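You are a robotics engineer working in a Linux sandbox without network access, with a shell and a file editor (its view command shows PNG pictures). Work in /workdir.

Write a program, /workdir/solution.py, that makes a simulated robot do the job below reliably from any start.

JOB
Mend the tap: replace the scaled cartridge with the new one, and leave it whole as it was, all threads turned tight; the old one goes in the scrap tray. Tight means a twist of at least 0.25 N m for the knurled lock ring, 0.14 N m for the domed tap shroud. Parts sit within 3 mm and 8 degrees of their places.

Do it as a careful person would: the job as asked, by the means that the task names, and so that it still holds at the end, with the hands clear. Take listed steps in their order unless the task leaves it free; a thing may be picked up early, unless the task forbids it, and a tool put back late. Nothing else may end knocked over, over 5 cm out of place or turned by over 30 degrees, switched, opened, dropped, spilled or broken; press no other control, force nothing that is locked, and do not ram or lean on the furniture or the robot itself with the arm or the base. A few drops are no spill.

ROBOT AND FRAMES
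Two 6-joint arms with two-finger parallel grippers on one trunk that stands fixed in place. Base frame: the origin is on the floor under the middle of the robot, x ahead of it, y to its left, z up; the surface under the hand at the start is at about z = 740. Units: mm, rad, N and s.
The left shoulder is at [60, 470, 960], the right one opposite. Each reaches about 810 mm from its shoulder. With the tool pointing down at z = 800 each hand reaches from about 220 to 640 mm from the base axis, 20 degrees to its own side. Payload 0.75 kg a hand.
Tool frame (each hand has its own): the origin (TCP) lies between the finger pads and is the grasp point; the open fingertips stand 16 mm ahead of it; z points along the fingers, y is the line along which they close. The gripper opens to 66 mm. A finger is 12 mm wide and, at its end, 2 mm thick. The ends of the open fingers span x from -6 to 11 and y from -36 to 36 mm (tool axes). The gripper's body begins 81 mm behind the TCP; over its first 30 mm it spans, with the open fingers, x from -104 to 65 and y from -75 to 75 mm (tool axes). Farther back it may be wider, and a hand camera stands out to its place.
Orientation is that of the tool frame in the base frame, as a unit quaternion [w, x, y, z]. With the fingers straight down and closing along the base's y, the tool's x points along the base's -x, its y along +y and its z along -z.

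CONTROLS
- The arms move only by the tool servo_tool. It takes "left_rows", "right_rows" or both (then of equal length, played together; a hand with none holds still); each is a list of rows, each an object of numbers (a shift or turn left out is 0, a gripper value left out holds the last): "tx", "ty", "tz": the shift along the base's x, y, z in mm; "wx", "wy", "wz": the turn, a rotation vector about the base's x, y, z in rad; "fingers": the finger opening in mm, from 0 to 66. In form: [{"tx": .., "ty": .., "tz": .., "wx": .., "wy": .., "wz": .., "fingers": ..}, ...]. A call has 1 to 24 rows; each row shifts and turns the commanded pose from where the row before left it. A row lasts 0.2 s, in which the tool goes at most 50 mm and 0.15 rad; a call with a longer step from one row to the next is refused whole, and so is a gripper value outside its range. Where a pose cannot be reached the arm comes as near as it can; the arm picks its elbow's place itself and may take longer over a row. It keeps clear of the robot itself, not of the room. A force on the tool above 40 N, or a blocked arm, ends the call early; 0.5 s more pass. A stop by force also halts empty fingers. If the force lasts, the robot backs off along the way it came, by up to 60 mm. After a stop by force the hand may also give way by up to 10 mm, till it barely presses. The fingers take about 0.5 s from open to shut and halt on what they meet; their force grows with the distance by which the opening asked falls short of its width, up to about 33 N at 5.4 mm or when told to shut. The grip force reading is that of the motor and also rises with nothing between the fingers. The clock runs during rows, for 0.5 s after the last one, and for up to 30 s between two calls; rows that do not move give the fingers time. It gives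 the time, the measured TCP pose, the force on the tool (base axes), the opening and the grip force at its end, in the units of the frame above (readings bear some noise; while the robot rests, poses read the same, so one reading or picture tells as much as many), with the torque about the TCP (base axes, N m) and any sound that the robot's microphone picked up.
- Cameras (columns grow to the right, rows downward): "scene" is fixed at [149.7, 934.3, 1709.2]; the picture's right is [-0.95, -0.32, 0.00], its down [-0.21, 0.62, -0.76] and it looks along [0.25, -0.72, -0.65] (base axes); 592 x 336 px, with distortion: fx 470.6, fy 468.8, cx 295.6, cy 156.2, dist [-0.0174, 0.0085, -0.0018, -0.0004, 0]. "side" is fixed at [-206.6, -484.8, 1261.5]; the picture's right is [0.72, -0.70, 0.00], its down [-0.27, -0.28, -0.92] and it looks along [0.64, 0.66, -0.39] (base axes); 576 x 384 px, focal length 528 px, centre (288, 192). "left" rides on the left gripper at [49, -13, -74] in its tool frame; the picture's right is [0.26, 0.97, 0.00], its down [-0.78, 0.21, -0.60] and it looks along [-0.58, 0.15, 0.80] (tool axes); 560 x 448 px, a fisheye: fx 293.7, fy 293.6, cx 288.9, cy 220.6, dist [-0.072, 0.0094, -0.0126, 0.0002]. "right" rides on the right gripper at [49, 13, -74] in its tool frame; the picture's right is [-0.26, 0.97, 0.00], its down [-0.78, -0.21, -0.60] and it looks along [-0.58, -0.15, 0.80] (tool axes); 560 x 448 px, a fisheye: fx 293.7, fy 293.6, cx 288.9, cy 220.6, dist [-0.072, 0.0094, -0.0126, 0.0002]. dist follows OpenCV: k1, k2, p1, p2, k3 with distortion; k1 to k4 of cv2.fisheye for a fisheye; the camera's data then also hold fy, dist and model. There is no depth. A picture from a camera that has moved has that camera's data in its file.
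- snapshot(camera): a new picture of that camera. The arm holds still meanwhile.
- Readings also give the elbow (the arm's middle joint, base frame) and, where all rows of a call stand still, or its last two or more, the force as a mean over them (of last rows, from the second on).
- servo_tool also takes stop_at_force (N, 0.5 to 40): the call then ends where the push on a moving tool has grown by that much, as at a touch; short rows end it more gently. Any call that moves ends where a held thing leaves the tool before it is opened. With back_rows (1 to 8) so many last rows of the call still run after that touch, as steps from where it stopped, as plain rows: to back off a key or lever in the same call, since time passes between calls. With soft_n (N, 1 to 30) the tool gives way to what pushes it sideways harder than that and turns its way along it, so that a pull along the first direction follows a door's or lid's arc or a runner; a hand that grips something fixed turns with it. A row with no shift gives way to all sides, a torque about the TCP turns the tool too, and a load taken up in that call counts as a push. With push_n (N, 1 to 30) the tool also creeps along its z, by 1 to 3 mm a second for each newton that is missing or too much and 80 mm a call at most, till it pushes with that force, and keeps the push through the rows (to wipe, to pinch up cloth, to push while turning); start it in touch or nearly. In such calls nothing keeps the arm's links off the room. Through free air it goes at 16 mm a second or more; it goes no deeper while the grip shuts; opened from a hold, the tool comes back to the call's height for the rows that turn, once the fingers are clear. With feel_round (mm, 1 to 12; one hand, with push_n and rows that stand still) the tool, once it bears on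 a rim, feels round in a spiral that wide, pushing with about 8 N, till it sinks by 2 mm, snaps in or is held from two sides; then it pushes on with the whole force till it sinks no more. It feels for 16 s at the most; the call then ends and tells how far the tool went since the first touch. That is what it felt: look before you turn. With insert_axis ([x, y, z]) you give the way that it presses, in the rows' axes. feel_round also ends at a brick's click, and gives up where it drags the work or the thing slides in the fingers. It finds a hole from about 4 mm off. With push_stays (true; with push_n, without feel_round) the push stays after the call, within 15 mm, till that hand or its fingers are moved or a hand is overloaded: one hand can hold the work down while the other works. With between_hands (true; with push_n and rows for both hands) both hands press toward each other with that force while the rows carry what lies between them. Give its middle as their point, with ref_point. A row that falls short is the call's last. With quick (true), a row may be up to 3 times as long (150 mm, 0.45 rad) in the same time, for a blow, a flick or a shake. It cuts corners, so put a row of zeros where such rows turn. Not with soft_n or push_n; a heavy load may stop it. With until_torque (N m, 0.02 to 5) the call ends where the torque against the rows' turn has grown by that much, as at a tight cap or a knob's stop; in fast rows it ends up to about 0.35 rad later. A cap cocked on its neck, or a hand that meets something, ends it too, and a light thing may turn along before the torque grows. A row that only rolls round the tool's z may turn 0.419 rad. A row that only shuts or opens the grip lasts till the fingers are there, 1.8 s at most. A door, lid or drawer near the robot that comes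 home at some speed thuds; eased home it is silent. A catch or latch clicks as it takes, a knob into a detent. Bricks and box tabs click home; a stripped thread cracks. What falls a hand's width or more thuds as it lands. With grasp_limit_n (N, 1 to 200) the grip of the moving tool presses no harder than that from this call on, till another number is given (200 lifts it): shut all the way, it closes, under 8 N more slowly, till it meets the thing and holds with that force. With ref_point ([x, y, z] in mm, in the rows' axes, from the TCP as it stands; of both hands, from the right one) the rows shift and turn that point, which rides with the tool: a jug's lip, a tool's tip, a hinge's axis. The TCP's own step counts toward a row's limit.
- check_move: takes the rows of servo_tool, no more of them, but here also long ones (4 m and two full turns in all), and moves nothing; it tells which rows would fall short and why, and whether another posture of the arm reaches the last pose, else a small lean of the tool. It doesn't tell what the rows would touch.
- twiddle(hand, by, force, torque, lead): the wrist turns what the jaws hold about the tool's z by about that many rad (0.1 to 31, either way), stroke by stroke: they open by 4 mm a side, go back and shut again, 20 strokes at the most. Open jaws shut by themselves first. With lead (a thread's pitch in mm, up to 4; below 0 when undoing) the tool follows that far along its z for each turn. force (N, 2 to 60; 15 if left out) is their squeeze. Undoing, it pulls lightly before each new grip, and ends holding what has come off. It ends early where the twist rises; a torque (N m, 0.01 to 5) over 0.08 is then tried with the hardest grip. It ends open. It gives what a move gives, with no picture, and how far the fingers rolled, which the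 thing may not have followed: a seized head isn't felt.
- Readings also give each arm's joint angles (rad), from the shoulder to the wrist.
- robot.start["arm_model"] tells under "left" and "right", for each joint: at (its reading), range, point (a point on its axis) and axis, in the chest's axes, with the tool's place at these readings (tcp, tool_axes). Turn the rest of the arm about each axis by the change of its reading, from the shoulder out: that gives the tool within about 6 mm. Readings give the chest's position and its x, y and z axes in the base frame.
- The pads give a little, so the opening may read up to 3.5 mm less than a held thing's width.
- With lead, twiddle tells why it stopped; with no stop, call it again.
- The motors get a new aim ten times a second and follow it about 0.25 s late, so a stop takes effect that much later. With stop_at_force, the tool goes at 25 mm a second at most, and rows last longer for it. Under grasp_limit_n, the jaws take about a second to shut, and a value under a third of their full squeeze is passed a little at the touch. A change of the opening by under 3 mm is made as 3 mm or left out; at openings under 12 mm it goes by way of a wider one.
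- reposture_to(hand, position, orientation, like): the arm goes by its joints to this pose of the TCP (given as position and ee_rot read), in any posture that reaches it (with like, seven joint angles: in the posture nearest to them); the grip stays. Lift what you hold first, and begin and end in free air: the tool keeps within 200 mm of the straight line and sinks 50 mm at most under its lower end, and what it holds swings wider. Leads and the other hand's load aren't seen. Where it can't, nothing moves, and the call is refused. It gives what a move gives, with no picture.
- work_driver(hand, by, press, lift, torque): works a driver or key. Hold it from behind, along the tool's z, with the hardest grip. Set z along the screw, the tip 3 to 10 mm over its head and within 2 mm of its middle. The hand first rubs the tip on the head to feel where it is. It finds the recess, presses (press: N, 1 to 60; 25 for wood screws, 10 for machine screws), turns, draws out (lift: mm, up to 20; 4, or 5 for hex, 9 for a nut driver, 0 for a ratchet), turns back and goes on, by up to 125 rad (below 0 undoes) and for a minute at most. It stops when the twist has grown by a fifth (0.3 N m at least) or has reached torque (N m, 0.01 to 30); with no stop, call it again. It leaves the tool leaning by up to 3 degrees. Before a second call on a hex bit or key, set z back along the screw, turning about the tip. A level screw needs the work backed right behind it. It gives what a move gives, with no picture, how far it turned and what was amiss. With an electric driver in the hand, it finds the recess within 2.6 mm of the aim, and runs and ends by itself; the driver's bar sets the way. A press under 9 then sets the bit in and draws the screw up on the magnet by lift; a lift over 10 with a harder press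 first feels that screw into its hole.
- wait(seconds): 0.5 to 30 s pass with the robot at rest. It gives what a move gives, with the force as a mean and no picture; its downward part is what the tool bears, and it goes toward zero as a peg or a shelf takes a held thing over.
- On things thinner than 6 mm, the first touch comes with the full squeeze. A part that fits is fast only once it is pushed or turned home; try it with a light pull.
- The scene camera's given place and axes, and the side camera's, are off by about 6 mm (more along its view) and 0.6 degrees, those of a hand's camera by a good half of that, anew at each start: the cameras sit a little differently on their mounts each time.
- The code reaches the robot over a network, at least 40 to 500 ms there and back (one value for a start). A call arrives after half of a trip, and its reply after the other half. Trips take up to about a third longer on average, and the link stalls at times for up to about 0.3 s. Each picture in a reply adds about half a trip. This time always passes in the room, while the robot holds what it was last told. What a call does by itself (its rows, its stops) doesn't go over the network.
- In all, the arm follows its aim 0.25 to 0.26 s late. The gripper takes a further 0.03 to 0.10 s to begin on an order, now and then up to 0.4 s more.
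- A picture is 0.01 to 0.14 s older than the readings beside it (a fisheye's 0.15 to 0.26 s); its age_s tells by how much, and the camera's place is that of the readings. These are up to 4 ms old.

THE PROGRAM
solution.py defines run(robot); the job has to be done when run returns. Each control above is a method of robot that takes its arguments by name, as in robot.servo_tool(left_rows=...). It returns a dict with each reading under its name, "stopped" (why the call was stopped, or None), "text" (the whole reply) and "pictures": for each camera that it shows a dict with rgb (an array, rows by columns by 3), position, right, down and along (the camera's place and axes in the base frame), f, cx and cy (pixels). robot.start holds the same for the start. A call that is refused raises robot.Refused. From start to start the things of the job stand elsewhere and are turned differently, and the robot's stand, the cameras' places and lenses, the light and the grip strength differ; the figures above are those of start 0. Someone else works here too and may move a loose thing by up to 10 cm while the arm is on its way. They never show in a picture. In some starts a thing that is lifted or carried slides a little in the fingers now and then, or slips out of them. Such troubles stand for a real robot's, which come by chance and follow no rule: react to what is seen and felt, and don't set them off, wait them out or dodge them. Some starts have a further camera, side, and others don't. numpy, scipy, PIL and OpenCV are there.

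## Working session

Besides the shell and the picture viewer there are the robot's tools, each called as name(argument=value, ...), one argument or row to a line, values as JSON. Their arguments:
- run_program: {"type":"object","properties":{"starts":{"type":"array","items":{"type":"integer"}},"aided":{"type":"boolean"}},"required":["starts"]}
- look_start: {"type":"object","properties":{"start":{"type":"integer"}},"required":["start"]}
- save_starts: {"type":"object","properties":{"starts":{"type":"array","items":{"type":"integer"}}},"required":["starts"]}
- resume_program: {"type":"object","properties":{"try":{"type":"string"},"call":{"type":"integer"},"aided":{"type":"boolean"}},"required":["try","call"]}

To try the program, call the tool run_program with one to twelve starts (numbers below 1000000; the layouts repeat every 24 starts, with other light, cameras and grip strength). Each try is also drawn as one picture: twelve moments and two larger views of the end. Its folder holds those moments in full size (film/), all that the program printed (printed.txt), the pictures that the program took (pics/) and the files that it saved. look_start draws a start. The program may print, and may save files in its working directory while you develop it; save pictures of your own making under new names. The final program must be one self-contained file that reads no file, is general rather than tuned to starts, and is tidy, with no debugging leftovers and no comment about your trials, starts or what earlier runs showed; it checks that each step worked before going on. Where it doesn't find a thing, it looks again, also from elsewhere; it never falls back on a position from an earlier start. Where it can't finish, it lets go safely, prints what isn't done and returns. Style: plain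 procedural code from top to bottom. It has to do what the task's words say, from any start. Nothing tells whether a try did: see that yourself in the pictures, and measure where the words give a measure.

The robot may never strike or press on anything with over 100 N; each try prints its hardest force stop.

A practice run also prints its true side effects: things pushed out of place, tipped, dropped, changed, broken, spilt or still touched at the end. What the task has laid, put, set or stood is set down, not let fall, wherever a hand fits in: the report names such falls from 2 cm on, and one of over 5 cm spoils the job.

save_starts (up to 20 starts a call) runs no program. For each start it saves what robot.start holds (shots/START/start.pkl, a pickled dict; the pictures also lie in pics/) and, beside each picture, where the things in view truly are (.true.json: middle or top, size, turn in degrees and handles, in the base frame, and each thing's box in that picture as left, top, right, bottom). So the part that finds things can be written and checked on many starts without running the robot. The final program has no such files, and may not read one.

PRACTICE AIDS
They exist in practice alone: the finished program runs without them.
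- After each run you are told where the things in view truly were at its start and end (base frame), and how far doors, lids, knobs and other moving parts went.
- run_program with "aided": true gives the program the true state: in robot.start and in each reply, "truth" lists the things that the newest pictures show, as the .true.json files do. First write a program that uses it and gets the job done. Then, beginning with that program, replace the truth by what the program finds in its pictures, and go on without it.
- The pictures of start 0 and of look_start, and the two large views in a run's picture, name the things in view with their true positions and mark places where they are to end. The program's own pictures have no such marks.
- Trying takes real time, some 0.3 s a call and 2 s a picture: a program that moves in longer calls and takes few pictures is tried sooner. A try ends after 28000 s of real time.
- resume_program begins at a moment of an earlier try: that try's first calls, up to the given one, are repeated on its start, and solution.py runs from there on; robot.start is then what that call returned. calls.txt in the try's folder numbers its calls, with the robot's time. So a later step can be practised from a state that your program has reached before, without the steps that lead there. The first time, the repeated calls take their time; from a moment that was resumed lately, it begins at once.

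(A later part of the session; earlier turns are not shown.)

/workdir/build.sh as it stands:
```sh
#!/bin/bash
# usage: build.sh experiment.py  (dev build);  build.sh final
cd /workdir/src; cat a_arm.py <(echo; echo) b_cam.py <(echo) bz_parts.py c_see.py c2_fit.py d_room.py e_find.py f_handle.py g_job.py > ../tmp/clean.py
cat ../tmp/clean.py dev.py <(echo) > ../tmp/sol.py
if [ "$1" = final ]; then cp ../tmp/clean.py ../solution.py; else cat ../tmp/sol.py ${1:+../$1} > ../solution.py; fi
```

run_program(
  starts=[1008,1009,1010,1011,1012,1013,1014,1015],
)

```text
start 1008: the program ran to its end; ended at 1549 s after 813 calls; force stops 0; side effects: none; picture: runs/048_start1008/film.png
truly, at the start (base frame, mm): new cartridge middle [296.0, 102.0, 779.0], turned 90.0 degrees; domed tap shroud middle [470.0, 135.0, 864.0], turned -90.0 degrees; tap lever middle [434.0, 135.0, 902.0], turned -90.0 degrees; scrap tray top [475.0, -140.0, 744.0], turned -90.0 degrees; scrap tray middle [475.0, -140.0, 751.0], turned -90.0 degrees; tap leaflet middle [697.0, 39.0, 873.0], turned -106.0 degrees
truly, at the end (base frame, mm): new cartridge middle [469.0, 135.0, 865.0], turned -90.0 degrees; domed tap shroud middle [470.0, 135.0, 864.0], turned 172.0 degrees; tap lever middle [434.0, 134.0, 902.0], turned -88.0 degrees; scaled cartridge middle [477.0, -134.0, 783.0], turned -172.0 degrees; scrap tray top [475.0, -140.0, 744.0], turned -90.0 degrees; scrap tray middle [475.0, -140.0, 751.0], turned -90.0 degrees
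The tap is mended.

start 1009: the program ran to its end; ended at 2062 s after 1041 calls; force stops 0; side effects: none; picture: runs/048_start1009/film.png
truly, at the start (base frame, mm): new cartridge middle [473.0, 24.0, 779.0], turned -79.0 degrees; domed tap shroud middle [470.0, 135.0, 864.0], turned -90.0 degrees; tap lever middle [434.0, 135.0, 902.0], turned -90.0 degrees; scrap tray top [467.0, -95.0, 744.0], turned -177.0 degrees; scrap tray middle [467.0, -95.0, 751.0], turned -177.0 degrees
truly, at the end (base frame, mm): new cartridge middle [468.0, 135.0, 865.0], turned -87.0 degrees; domed tap shroud middle [470.0, 135.0, 864.0], turned -177.0 degrees; tap lever middle [434.0, 133.0, 902.0], turned -87.0 degrees; scaled cartridge middle [467.0, -94.0, 783.0], turned -171.0 degrees; scrap tray top [467.0, -95.0, 744.0], turned -177.0 degrees; scrap tray middle [467.0, -95.0, 751.0], turned -177.0 degrees
Trying again: the part slipped out of the fingers.
Trying again: the part slipped out of the fingers.
Trying again: the part slipped out of the fingers.
The tap is mended.

start 1010: the program ran to its end; ended at 2557 s after 1355 calls; force stops 0; side effects: none; picture: runs/048_start1010/film.png
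truly, at the start (base frame, mm): new cartridge middle [477.0, -20.0, 779.0], turned 154.0 degrees; domed tap shroud middle [470.0, 135.0, 864.0], turned -90.0 degrees; tap lever middle [434.0, 135.0, 902.0], turned -90.0 degrees; scrap tray top [475.0, -140.0, 744.0], turned -90.0 degrees; scrap tray middle [475.0, -140.0, 751.0], turned -90.0 degrees; tap leaflet middle [710.0, 14.0, 873.0], turned -104.0 degrees
truly, at the end (base frame, mm): new cartridge middle [469.0, 135.0, 865.0], turned -90.0 degrees; domed tap shroud middle [470.0, 135.0, 864.0], turned 165.0 degrees; tap lever middle [434.0, 135.0, 902.0], turned -91.0 degrees; scaled cartridge middle [477.0, -136.0, 783.0], turned -164.0 degrees; scrap tray top [475.0, -140.0, 744.0], turned -90.0 degrees; scrap tray middle [475.0, -140.0, 751.0], turned -90.0 degrees
Trying again: the part slipped out of the fingers.
Trying again: the part slipped out of the fingers.
Trying again: the thrust washer has turned in the fingers.
Trying again: something is in the way of the lever.
Trying again: something is in the way of the lever.
Trying again: something is in the way of the lever.
The tap is mended.

start 1011: the program ran to its end; ended at 2271 s after 1343 calls; force stops 1, the hardest at 42 N; side effects: none; picture: runs/048_start1011/film.png
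truly, at the start (base frame, mm): new cartridge middle [438.0, 13.0, 779.0], turned -158.0 degrees; domed tap shroud middle [470.0, 135.0, 864.0], turned -90.0 degrees; tap lever middle [434.0, 135.0, 902.0], turned -90.0 degrees; scrap tray top [475.0, -140.0, 744.0], turned -90.0 degrees; scrap tray middle [475.0, -140.0, 751.0], turned -90.0 degrees
truly, at the end (base frame, mm): new cartridge middle [468.0, 135.0, 865.0], turned -90.0 degrees; domed tap shroud middle [470.0, 135.0, 864.0], turned -176.0 degrees; tap lever middle [434.0, 135.0, 902.0], turned -90.0 degrees; scaled cartridge middle [475.0, -139.0, 783.0], turned 127.0 degrees; scrap tray top [475.0, -140.0, 744.0], turned -90.0 degrees; scrap tray middle [475.0, -140.0, 751.0], turned -90.0 degrees
Trying again: the scaled cartridge has slipped.
Trying again: the part slipped out of the fingers.
Trying again: the fingers did not close on the new cartridge.
Trying again: the left arm was stopped on its way.
Trying again: the hot limit ring has turned in the fingers.
Trying again: the hot limit ring has turned in the fingers.
Trying again: the hot limit ring has turned in the fingers.
Trying again: the hot limit ring has turned in the fingers.
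The tap is mended.

start 1012: the program ran to its end; ended at 1992 s after 925 calls; force stops 0; side effects: none; picture: runs/048_start1012/film.png
truly, at the start (base frame, mm): new cartridge middle [490.0, 20.0, 779.0], turned -128.0 degrees; domed tap shroud middle [470.0, 135.0, 864.0], turned -90.0 degrees; tap lever middle [434.0, 135.0, 902.0], turned -90.0 degrees; scrap tray top [475.0, -140.0, 744.0], turned -90.0 degrees; scrap tray middle [475.0, -140.0, 751.0], turned -90.0 degrees
truly, at the end (base frame, mm): new cartridge middle [469.0, 135.0, 865.0], turned -90.0 degrees; domed tap shroud middle [470.0, 135.0, 864.0], turned 168.0 degrees; tap lever middle [434.0, 134.0, 902.0], turned -89.0 degrees; scaled cartridge middle [470.0, -140.0, 761.0], turned 17.0 degrees; scrap tray top [475.0, -140.0, 744.0], turned -90.0 degrees; scrap tray middle [475.0, -140.0, 751.0], turned -90.0 degrees
Trying again: the part slipped out of the fingers.
The tap is mended.

start 1013: the program ran to its end; ended at 1566 s after 825 calls; force stops 0; side effects: none; picture: runs/048_start1013/film.png
truly, at the start (base frame, mm): new cartridge middle [398.0, 183.0, 779.0], turned 13.0 degrees; domed tap shroud middle [470.0, 135.0, 864.0], turned -90.0 degrees; tap lever middle [434.0, 135.0, 902.0], turned -90.0 degrees; scrap tray top [475.0, -140.0, 744.0], turned -90.0 degrees; scrap tray middle [475.0, -140.0, 751.0], turned -90.0 degrees
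truly, at the end (base frame, mm): new cartridge middle [468.0, 135.0, 865.0], turned -89.0 degrees; domed tap shroud middle [470.0, 135.0, 864.0], turned -178.0 degrees; tap lever middle [434.0, 135.0, 902.0], turned -90.0 degrees; scaled cartridge middle [481.0, -138.0, 783.0], turned -170.0 degrees; scrap tray top [475.0, -140.0, 744.0], turned -90.0 degrees; scrap tray middle [475.0, -140.0, 751.0], turned -90.0 degrees
Trying again: the lock ring is not where it was.
The tap is mended.

start 1014: the program ran to its end; ended at 1451 s after 809 calls; force stops 1, the hardest at 40 N; side effects: none; picture: runs/048_start1014/film.png
truly, at the start (base frame, mm): new cartridge middle [362.0, 103.0, 779.0], turned 105.0 degrees; domed tap shroud middle [470.0, 135.0, 864.0], turned -90.0 degrees; tap lever middle [434.0, 135.0, 902.0], turned -90.0 degrees; scrap tray top [475.0, -140.0, 744.0], turned -90.0 degrees; scrap tray middle [475.0, -140.0, 751.0], turned -90.0 degrees
truly, at the end (base frame, mm): new cartridge middle [468.0, 135.0, 865.0], turned -91.0 degrees; domed tap shroud middle [470.0, 135.0, 864.0], turned 163.0 degrees; tap lever middle [434.0, 135.0, 902.0], turned -89.0 degrees; scaled cartridge middle [478.0, -139.0, 783.0], turned 100.0 degrees; scrap tray top [475.0, -140.0, 744.0], turned -90.0 degrees; scrap tray middle [475.0, -140.0, 751.0], turned -90.0 degrees
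The tap is mended.

start 1015: the program ran to its end; ended at 1583 s after 832 calls; force stops 0; side effects: none; picture: runs/048_start1015/film.png
truly, at the start (base frame, mm): new cartridge middle [374.0, -59.0, 779.0], turned 123.0 degrees; domed tap shroud middle [470.0, 135.0, 864.0], turned -90.0 degrees; tap lever middle [434.0, 135.0, 902.0], turned -90.0 degrees; scrap tray top [504.0, -6.0, 744.0], turned 11.0 degrees; scrap tray middle [504.0, -6.0, 751.0], turned 11.0 degrees
truly, at the end (base frame, mm): new cartridge middle [468.0, 135.0, 865.0], turned -94.0 degrees; domed tap shroud middle [470.0, 135.0, 864.0], turned 176.0 degrees; tap lever middle [434.0, 136.0, 902.0], turned -91.0 degrees; scaled cartridge middle [501.0, -4.0, 783.0], turned -137.0 degrees; scrap tray top [504.0, -6.0, 744.0], turned 11.0 degrees
The tap is mended.
```

```bash
cd /workdir && cp solution.py tmp/final_v1.py
ls runs/048_start1010/pics | head -5; ls runs/048_start1010/pics | wc -l; ls runs/048_start1011/pics | wc -l; cat runs/048_start1010/printed.txt
```

```text
000_left.json
000_left.png
000_right.json
000_right.png
000_scene.json
316
332
Trying again: the part slipped out of the fingers.
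Trying again: the part slipped out of the fingers.
Trying again: the thrust washer has turned in the fingers.
Trying again: something is in the way of the lever.
Trying again: something is in the way of the lever.
Trying again: something is in the way of the lever.
The tap is mended.
```

View /workdir/runs/048_start1010/film.png

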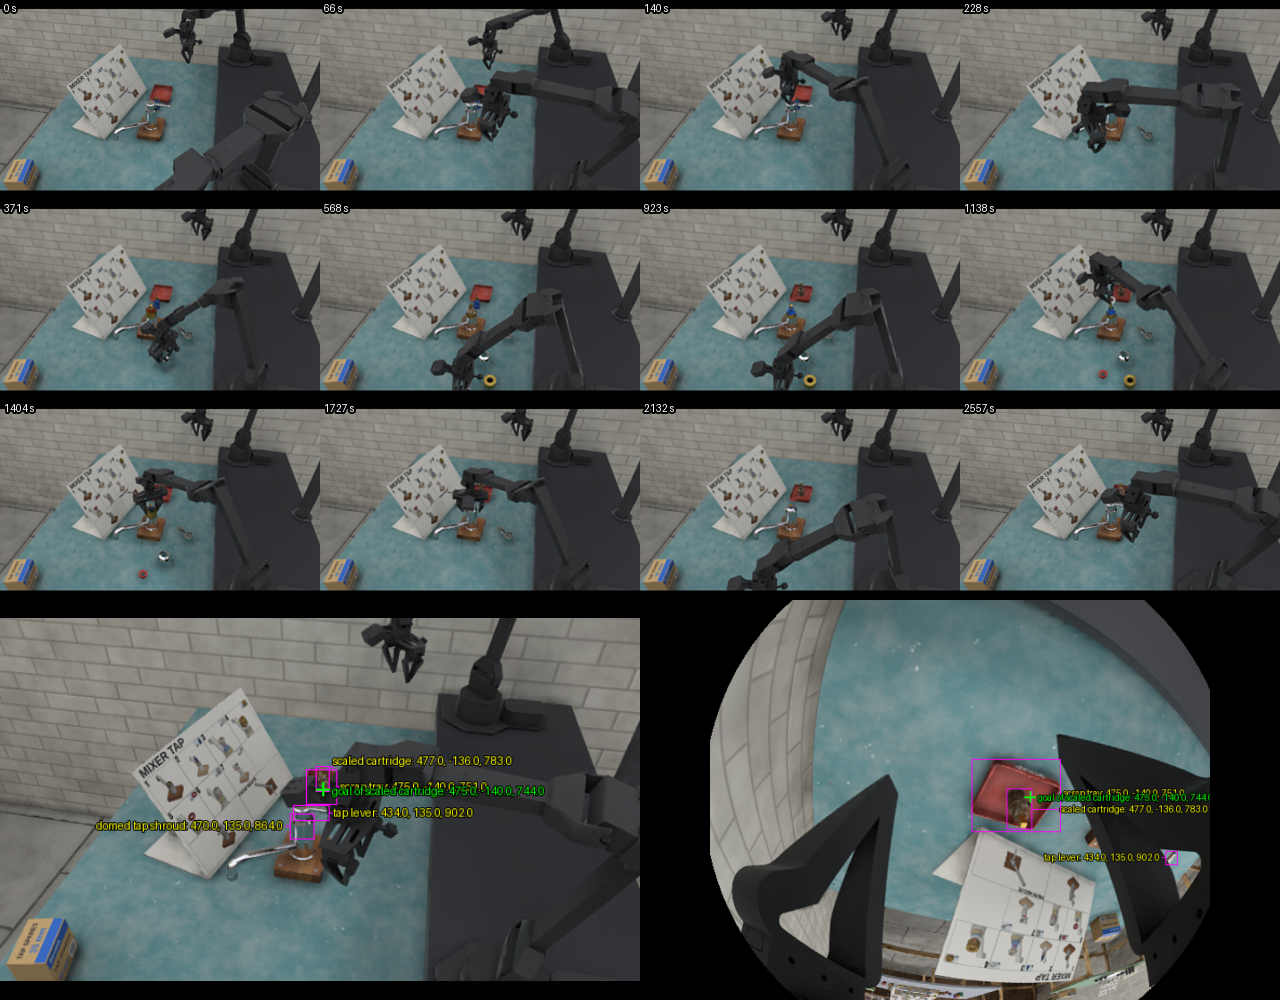

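View /workdir/runs/048_start1011/film.png

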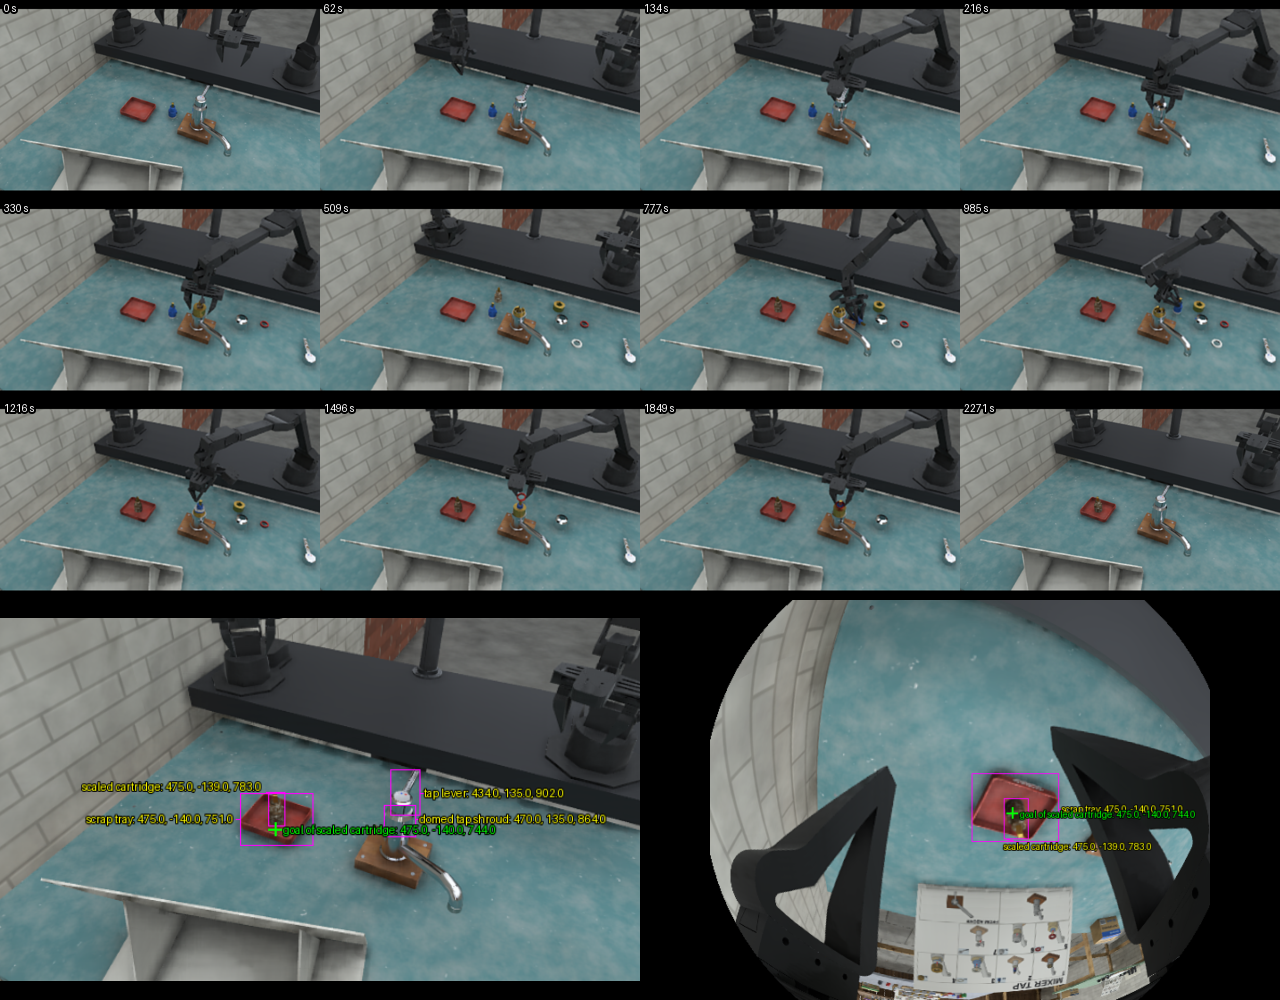

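```bash
cd /workdir && ./build.sh && echo built
```

```text
built
```

run_program(
  starts=[1010,1011,1009,1003],
  aided=true,
)

```text
start 1010: the program ran to its end; ended at 1853 s after 954 calls; force stops 0; side effects: none; picture: runs/049_start1010/film.png
truly, at the start (base frame, mm): new cartridge middle [477.0, -20.0, 779.0], turned 154.0 degrees; domed tap shroud middle [470.0, 135.0, 864.0], turned -90.0 degrees; tap lever middle [434.0, 135.0, 902.0], turned -90.0 degrees; scrap tray top [475.0, -140.0, 744.0], turned -90.0 degrees; scrap tray middle [475.0, -140.0, 751.0], turned -90.0 degrees; tap leaflet middle [710.0, 14.0, 873.0], turned -104.0 degrees
truly, at the end (base frame, mm): new cartridge middle [468.0, 135.0, 865.0], turned -90.0 degrees; domed tap shroud middle [470.0, 135.0, 864.0], turned 164.0 degrees; tap lever middle [434.0, 136.0, 902.0], turned -91.0 degrees; scaled cartridge middle [476.0, -138.0, 783.0], turned -173.0 degrees; scrap tray top [475.0, -140.0, 744.0], turned -90.0 degrees; scrap tray middle [475.0, -140.0, 751.0], turned -90.0 degrees
#369 Trying again: the part slipped out of the fingers.
#853 Trying again: the lever is not where it was.
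#872 Trying again: the lever is not where it was.
#948 The tap is mended.

start 1011: the program ran to its end; ended at 1538 s after 864 calls; force stops 0; side effects: none; picture: runs/049_start1011/film.png
truly, at the start (base frame, mm): new cartridge middle [438.0, 13.0, 779.0], turned -158.0 degrees; domed tap shroud middle [470.0, 135.0, 864.0], turned -90.0 degrees; tap lever middle [434.0, 135.0, 902.0], turned -90.0 degrees; scrap tray top [475.0, -140.0, 744.0], turned -90.0 degrees; scrap tray middle [475.0, -140.0, 751.0], turned -90.0 degrees
truly, at the end (base frame, mm): new cartridge middle [469.0, 135.0, 865.0], turned -90.0 degrees; domed tap shroud middle [470.0, 135.0, 864.0], turned -175.0 degrees; tap lever middle [434.0, 134.0, 902.0], turned -89.0 degrees; scaled cartridge middle [477.0, -139.0, 783.0], turned 70.0 degrees; scrap tray top [475.0, -140.0, 744.0], turned -90.0 degrees; scrap tray middle [475.0, -140.0, 751.0], turned -90.0 degrees
#264 Trying again: something is in the way of the scaled cartridge.
#273 Trying again: something is in the way of the scaled cartridge.
#647 Trying again: the shroud is not where it was.
#858 The tap is mended.

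start 1009: the program ran to its end; ended at 1632 s after 820 calls; force stops 0; side effects: none; picture: runs/049_start1009/film.png
truly, at the start (base frame, mm): new cartridge middle [473.0, 24.0, 779.0], turned -79.0 degrees; domed tap shroud middle [470.0, 135.0, 864.0], turned -90.0 degrees; tap lever middle [434.0, 135.0, 902.0], turned -90.0 degrees; scrap tray top [467.0, -95.0, 744.0], turned -177.0 degrees; scrap tray middle [467.0, -95.0, 751.0], turned -177.0 degrees
truly, at the end (base frame, mm): new cartridge middle [469.0, 135.0, 865.0], turned -91.0 degrees; domed tap shroud middle [470.0, 135.0, 864.0], turned -179.0 degrees; tap lever middle [434.0, 135.0, 902.0], turned -90.0 degrees; scaled cartridge middle [469.0, -94.0, 783.0], turned 95.0 degrees; scrap tray top [467.0, -95.0, 744.0], turned -177.0 degrees; scrap tray middle [467.0, -95.0, 751.0], turned -177.0 degrees
#814 The tap is mended.

start 1003: the program ran to its end; ended at 1349 s after 713 calls; force stops 0; side effects: none; picture: runs/049_start1003/film.png
truly, at the start (base frame, mm): new cartridge middle [593.0, -58.0, 779.0], turned 33.0 degrees; domed tap shroud middle [470.0, 135.0, 864.0], turned -90.0 degrees; tap lever middle [434.0, 135.0, 902.0], turned -90.0 degrees; scrap tray top [475.0, -140.0, 744.0], turned -90.0 degrees; scrap tray middle [475.0, -140.0, 751.0], turned -90.0 degrees
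truly, at the end (base frame, mm): new cartridge middle [468.0, 135.0, 865.0], turned -87.0 degrees; hot limit ring middle [377.0, 449.0, 744.0], turned -108.0 degrees; domed tap shroud middle [380.0, 300.0, 764.0], turned 158.0 degrees; tap lever middle [412.0, 553.0, 752.0], turned -78.0 degrees; scaled cartridge middle [474.0, -141.0, 783.0], turned -172.0 degrees; scrap tray top [475.0, -140.0, 744.0], turned -90.0 degrees; scrap tray middle [475.0, -140.0, 751.0], turned -90.0 degrees
#586 Trying again: the hot limit ring is not where it was.
#635 Trying again: no hand can take hold of the hot limit ring.
#650 Trying again: no hand can take hold of the hot limit ring.
#664 Trying again: no hand can take hold of the hot limit ring.
#678 Trying again: no hand can take hold of the hot limit ring.
#693 Trying again: no hand can take hold of the hot limit ring.
#707 Trying again: no hand can take hold of the hot limit ring.
#707 Giving up: no hand can take hold of the hot limit ring.
#713 Not done: put on the hot limit ring.
#713 Not done: put on the shroud.
#713 Not done: put on the lever.
```

```bash
cd /workdir && grep -n "" runs/049_start1003/full.txt | sed -n '/put_on(hot limit/,$p' | cut -c1-190 | head -40; echo; sed -n '/take_off(scaled/,/put_on(new/p' runs/049_start1011/full.txt | cut -c1-190; echo;  sed -n '/put_on(lever/,$p' runs/049_start1010/full.txt | cut -c1-190
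```

```text
95:put_on(hot limit ring) #581
96: take_off(hot limit ring) #581
97: pick_up(hot limit ring, left lean 0.00 cost 0.0) #581
98:  fit locate hot limit ring v46 NO e 0.05 c 0.00 mid [323.6 389.6 744.5] tilt 0.0 moved [-5.7 -1.9  0. ] | true d [54.8 58.4 -0.5] tilt 0
99:Trying again: the hot limit ring is not where it was.
100:free_hand(left) #586
101:search(hot limit ring) #590
102: found_near(hot limit ring, [329. 391. 745.]) #590
103:  fit found_near hot limit ring v49 NO e 0.07 c 0.00 mid [338.  401.1 756.7] tilt 85.3 moved [ 8.6  9.6 12.2] | true d [ 40.5  47.  -12.7] tilt 0
104: found_near(hot limit ring, [474 -60]) #622
105:  fit found_near hot limit ring v58 OK e 0.41 c 0.97 mid [486.9 -80.5 762.1] tilt 93.3 moved [ 157.6 -471.9   17.6] | true d [-108.4  528.5  -18.1] tilt 0
106:put_on(hot limit ring) #635
107: take_off(hot limit ring) #635
108: ferry(hot limit ring) #635
109:  carry(hot limit ring, [[330. 390. 740.] [350.   0. 740.]]) #635
110:Trying again: no hand can take hold of the hot limit ring.
111:free_hand(right) #635
112:search(hot limit ring) #639
113: found_near(hot limit ring, [487. -80. 762.]) #639
114:  fit found_near hot limit ring v61 OK e 0.41 c 0.96 mid [489.1 -81.3 761.6] tilt 96.6 moved [ 2.2 -0.9 -0.5] | true d [-110.6  529.4  -17.6] tilt 0
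115:put_on(hot limit ring) #650
116: take_off(hot limit ring) #650
117: ferry(hot limit ring) #650
118:  carry(hot limit ring, [[330. 390. 740.] [350.   0. 740.]]) #650
119:Trying again: no hand can take hold of the hot limit ring.
120:free_hand(right) #650
121:search(hot limit ring) #654
122: found_near(hot limit ring, [489. -81. 762.]) #654
123:  fit found_near hot limit ring v64 OK e 0.44 c 0.92 mid [486.2 -80.5 761.4] tilt 80.1 moved [-2.9  0.8 -0.2] | true d [-107.7  528.5  -17.4] tilt 0
124:put_on(hot limit ring) #664
125: take_off(hot limit ring) #664
126: ferry(hot limit ring) #664
127:  carry(hot limit ring, [[330. 390. 740.] [350.   0. 740.]]) #664
128:Trying again: no hand can take hold of the hot limit ring.
129:free_hand(right) #664
130:search(hot limit ring) #668
131: found_near(hot limit ring, [486. -80. 761.]) #668
132:  fit found_near hot limit ring v67 OK e 0.45 c 0.91 mid [486.7 -80.4 761. ] tilt 79.8 moved [ 0.5  0.1 -0.4] | true d [-108.2  528.5  -17. ] tilt 0
133:put_on(hot limit ring) #678
134: take_off(hot limit ring) #678

take_off(scaled cartridge) #243
 draw_off(scaled cartridge) #250
 set_down(left, [350.   0. 740.]) #255
  fit see_load scaled cartridge v13 OK e 0.35 c 0.60 mid [352.    3.4 801.5] tilt 3.7 moved [-0.5  0.7 -0.6] | true d [ 1.2 -0.4 -2.5] tilt 3 dyaw 2
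Trying again: something is in the way of the scaled cartridge.
free_hand(left) #264
 set_down(left, [350.   0. 740.]) #265
  fit see_load scaled cartridge v14 OK e 0.31 c 0.63 mid [346.5   2.7 801.1] tilt 0.4 moved [ 0.6  1.  -0.3] | true d [-0.5 -1.  -7.1] tilt 1 dyaw 0
Trying again: something is in the way of the scaled cartridge.
free_hand(left) #273
 set_down(left, [350.   0. 740.]) #274
  fit see_load scaled cartridge v15 OK e 0.34 c 0.65 mid [348.6   0.5 798.5] tilt 1.3 moved [-0.9  0.1 -2.4] | true d [-0.6 -0.5 -4.5] tilt 1 dyaw 0
  fit locate scaled cartridge v16 OK e 0.39 c 0.97 mid [351.5  -1.  779. ] tilt 0.0 moved [-2.3  1.  -0. ] | true d [0.4 0.  0. ] tilt 0 dyaw -1
search(scaled cartridge) #289
 found_near(scaled cartridge, [352.  -1. 779.]) #289
  fit found_near scaled cartridge v19 OK e 0.45 c 0.94 mid [351.7  -0.7 779. ] tilt 0.1 moved [ 0.2  0.2 -0. ] | true d [ 0.3 -0.2  0. ] tilt 0 dyaw -179
take_off(scaled cartridge) #299
CK s6 299
scrap(scaled cartridge) #299
 take_off(scaled cartridge) #299
 ferry(scaled cartridge, [ 493. -134.  744.]) #308
  carry(scaled cartridge, [[ 493. -134.  744.] [350.   0. 740.]]) #308
   pick_up(scaled cartridge, right lean 0.00 cost 0.2) #308
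    fit locate scaled cartridge v22 OK e 0.43 c 0.95 mid [351.7  -0.6 779. ] tilt 0.0 moved [0.1 0.1 0. ] | true d [ 0.2 -0.3 -0. ] tilt 0 dyaw 180
   set_down(right, [ 493. -134.  744.]) #321
    fit see_load scaled cartridge v23 OK e 0.34 c 0.11 mid [ 488.9 -130.4  807.9] tilt 0.9 moved [-0.6  0.1 -0.4] | true d [ 0.9 -0.1  0.1] tilt 0 dyaw -180
    fit locate scaled cartridge v24 OK e 0.35 c 0.96 mid [ 493.3 -132.4  783. ] tilt 0.0 moved [-0.5  0.6 -0. ] | true d [1.5 0.  0. ] tilt 0 dyaw -179
CK s7 341
put_on(new cartridge) #341

put_on(lever) #847
 take_off(lever) #847
 pick_up(lever, left lean 0.00 cost 0.0) #847
  fit locate lever v79 NO e 0.04 c 0.00 mid [462.9 562.1 752.5] tilt 0.0 moved [12.3 -0.4  0. ] | true d [ 43.7 -59.7  -0.5] tilt 0 dyaw 10
Trying again: the lever is not where it was.
free_hand(left) #853
search(lever) #857
 found_near(lever, [451. 562. 753.]) #857
  fit found_near lever v82 OK e 0.46 c 0.50 mid [507.7 506.3 758.2] tilt 81.5 moved [ 57.1 -56.2   5.7] | true d [-1.1 -3.9 -6.2] tilt 0 dyaw -1
put_on(lever) #867
 take_off(lever) #867
 ferry(lever) #867
  carry(lever, [[450. 560. 740.] [340.   0. 740.]]) #867
   pick_up(lever, left lean 0.00 cost 0.8) #867
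    fit locate lever v83 NO e 0.27 c 0.82 mid [502.7 503.1 758.1] tilt 82.5 moved [-5.  -3.1 -0.1] | true d [ 3.9 -0.8 -6.1] tilt 0 dyaw -0
Trying again: the lever is not where it was.
free_hand(left) #872
search(lever) #876
 found_near(lever, [508. 506. 758.]) #876
  fit found_near lever v86 OK e 0.50 c 0.84 mid [507.7 501.5 752. ] tilt 0.6 moved [ 0.  -4.8 -6.2] | true d [-1.1  0.9  0. ] tilt 0 dyaw -0
put_on(lever) #886
 take_off(lever) #886
 pick_up(lever, left lean 0.00 cost 0.1) #886
  fit locate lever v87 OK e 0.55 c 0.74 mid [507.6 501.4 752.5] tilt 0.0 moved [-0.1 -0.1 -0. ] | true d [-1.   1.  -0.5] tilt 0 dyaw -1
 fit see_load lever v88 OK e 0.41 c 0.67 mid [470.9 130.8 924.4] tilt 0.3 moved [ 0.7 -0.2 -0.3] | true d [-0.4  0.5  0.6] tilt 0 dyaw -0
 fit see_load lever v89 OK e 0.42 c 0.67 mid [469.8 131.4 922.4] tilt 0.2 moved [ 0.   0.1 -0.3] | true d [-0.4 -0.1  0.6] tilt 0 dyaw -1
 sink(lever, [472. 131. 909.], R) #921
  -> True z-seat 0.7
 press_home(lever) #927
     ~#936 heard: snap
 fit found_on_tap lever v92 OK e 0.39 c 0.92 mid [470.7 130.7 902. ] tilt 0.3 moved [ 0.2 -0.3  0.5] | true d [-0.2  0.7  0. ] tilt 0 dyaw -1
The tap is mended.
free_hand(left) #948
cpu 183 calls 954 views 93 mem 244
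```

```bash
cd /workdir && ls runs/048_start1010/pics/*left.png | wc -l; python - <<'EOF'
import glob,json,cv2,numpy as np
from PIL import Image
def sheet(run,sel,out,w=8,size=(200,160)):
    fs=sorted(f for f in glob.glob('runs/%s/pics/*.png'%run) if 'left' in f or 'right' in f)[sel]
    ims=[]
    for f in fs:
        im=np.array(Image.open(f).convert('RGB'))[20:340,80:480]; im=cv2.resize(im,size,interpolation=cv2.INTER_AREA)
        cv2.putText(im,f.split('/')[-1][:5],(3,14),cv2.FONT_HERSHEY_SIMPLEX,0.45,(255,255,0),1); ims.append(im)
    ims+=[ims[0]*0]*(-len(ims)%w)
    Image.fromarray(np.vstack([np.hstack(ims[i:i+w]) for i in range(0,len(ims),w)])).save(out)
sheet('048_start1010',slice(-36,-4),'tmp/g1.png')
sheet('048_start1011',slice(-58,-10),'tmp/g2.png')
EOF
```

```text
137
```

View /workdir/tmp/g1.png

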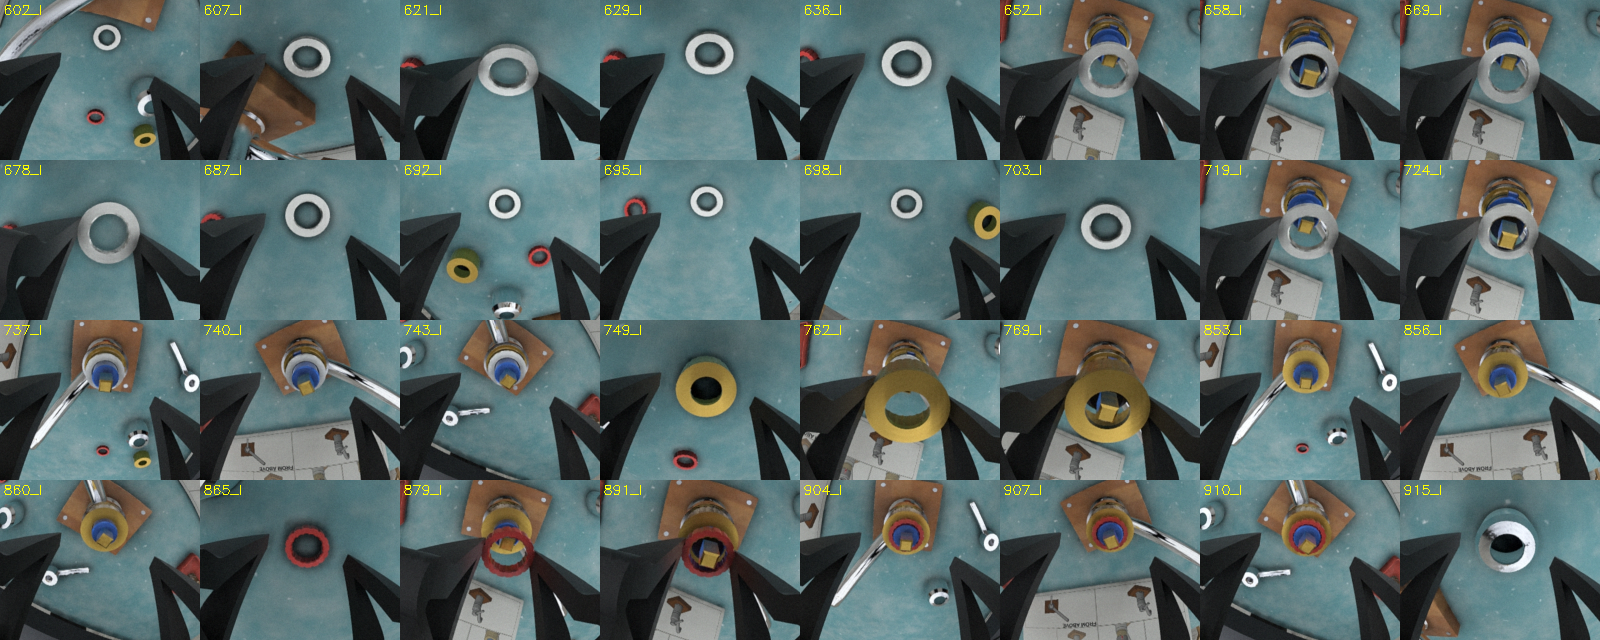

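View /workdir/tmp/g2.png

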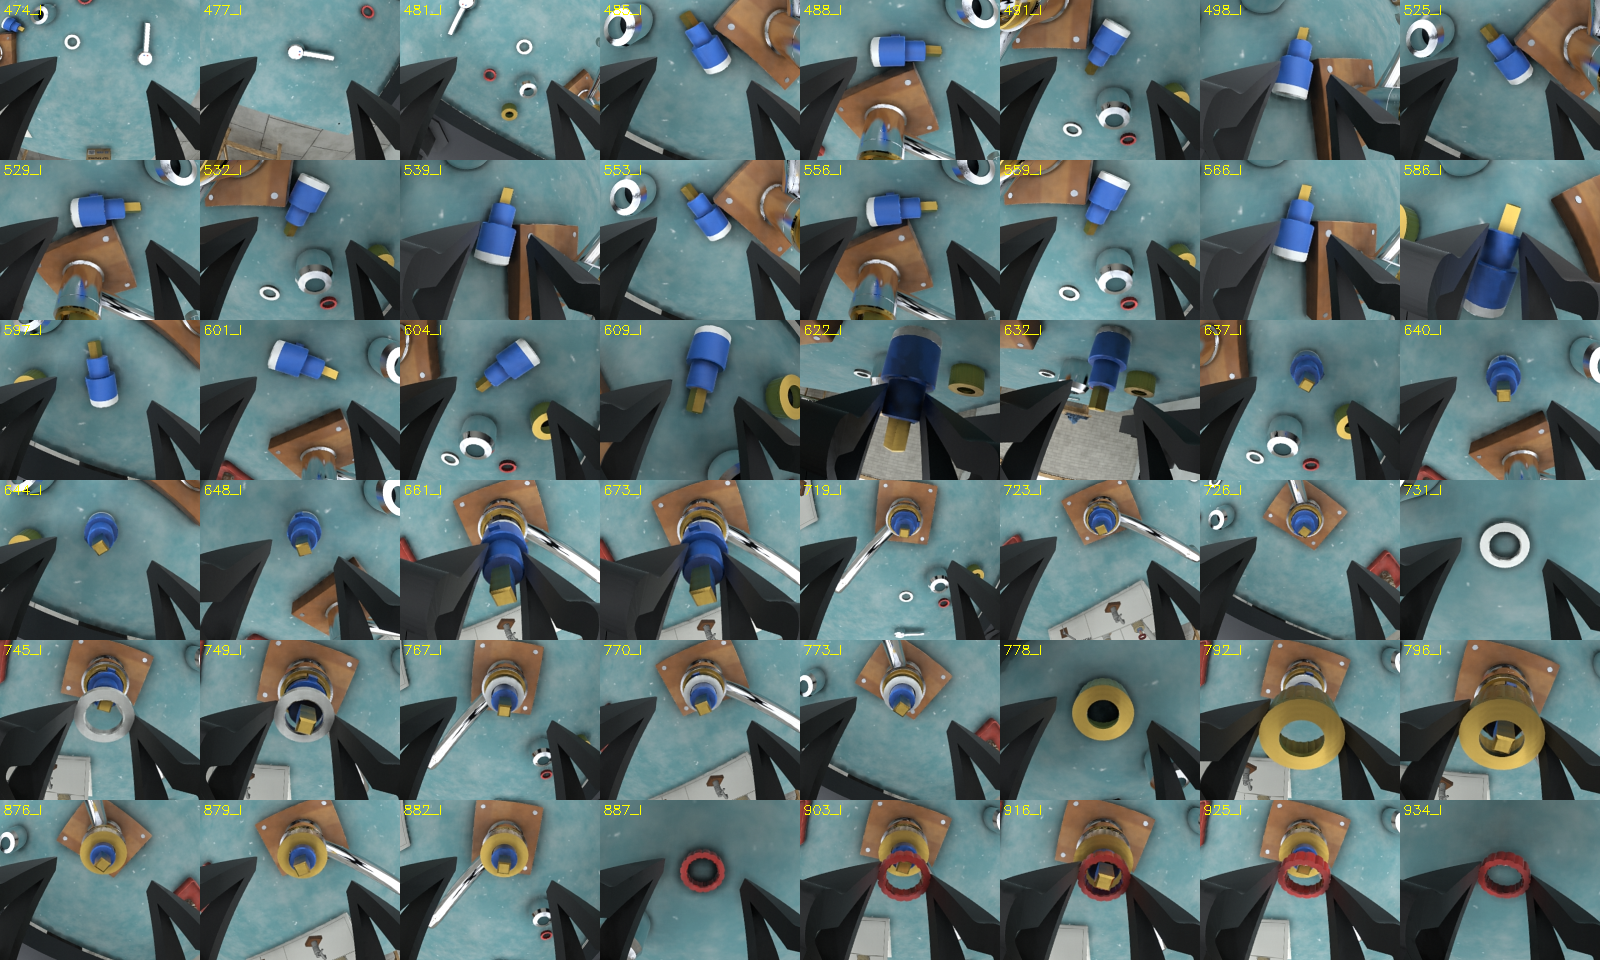

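```bash
cd /workdir && cat > tmp/sheet.py <<'EOF'
import glob,json,cv2,sys,numpy as np
from PIL import Image
def sheet(run,a,b,out,w=7,size=(224,179)):
    num=lambda f:int(f.split('/')[-1].split('_')[0])
    fs=sorted((f for f in glob.glob('/workdir/runs/%s/pics/*.png'%run) if ('left' in f or 'right' in f) and a<=num(f)<=b),key=num)
    ims=[]
    for f in fs:
        im=np.array(Image.open(f).convert('RGB'))[20:340,80:480]; im=cv2.resize(im,size,interpolation=cv2.INTER_AREA)
        cv2.putText(im,f.split('/')[-1][:6],(3,14),cv2.FONT_HERSHEY_SIMPLEX,0.45,(255,255,0),1); ims.append(im)
    ims+=[ims[0]*0]*(-len(ims)%w)
    Image.fromarray(np.vstack([np.hstack(ims[i:i+w]) for i in range(0,len(ims),w)])).save(out)
if __name__=='__main__': sheet(sys.argv[1],int(sys.argv[2]),int(sys.argv[3]),'/workdir/tmp/'+sys.argv[4])
EOF
python tmp/sheet.py 048_start1010 1040 1300 g1.png; python tmp/sheet.py 048_start1011 880 1150 g2.png
```

```text
(no output)
```

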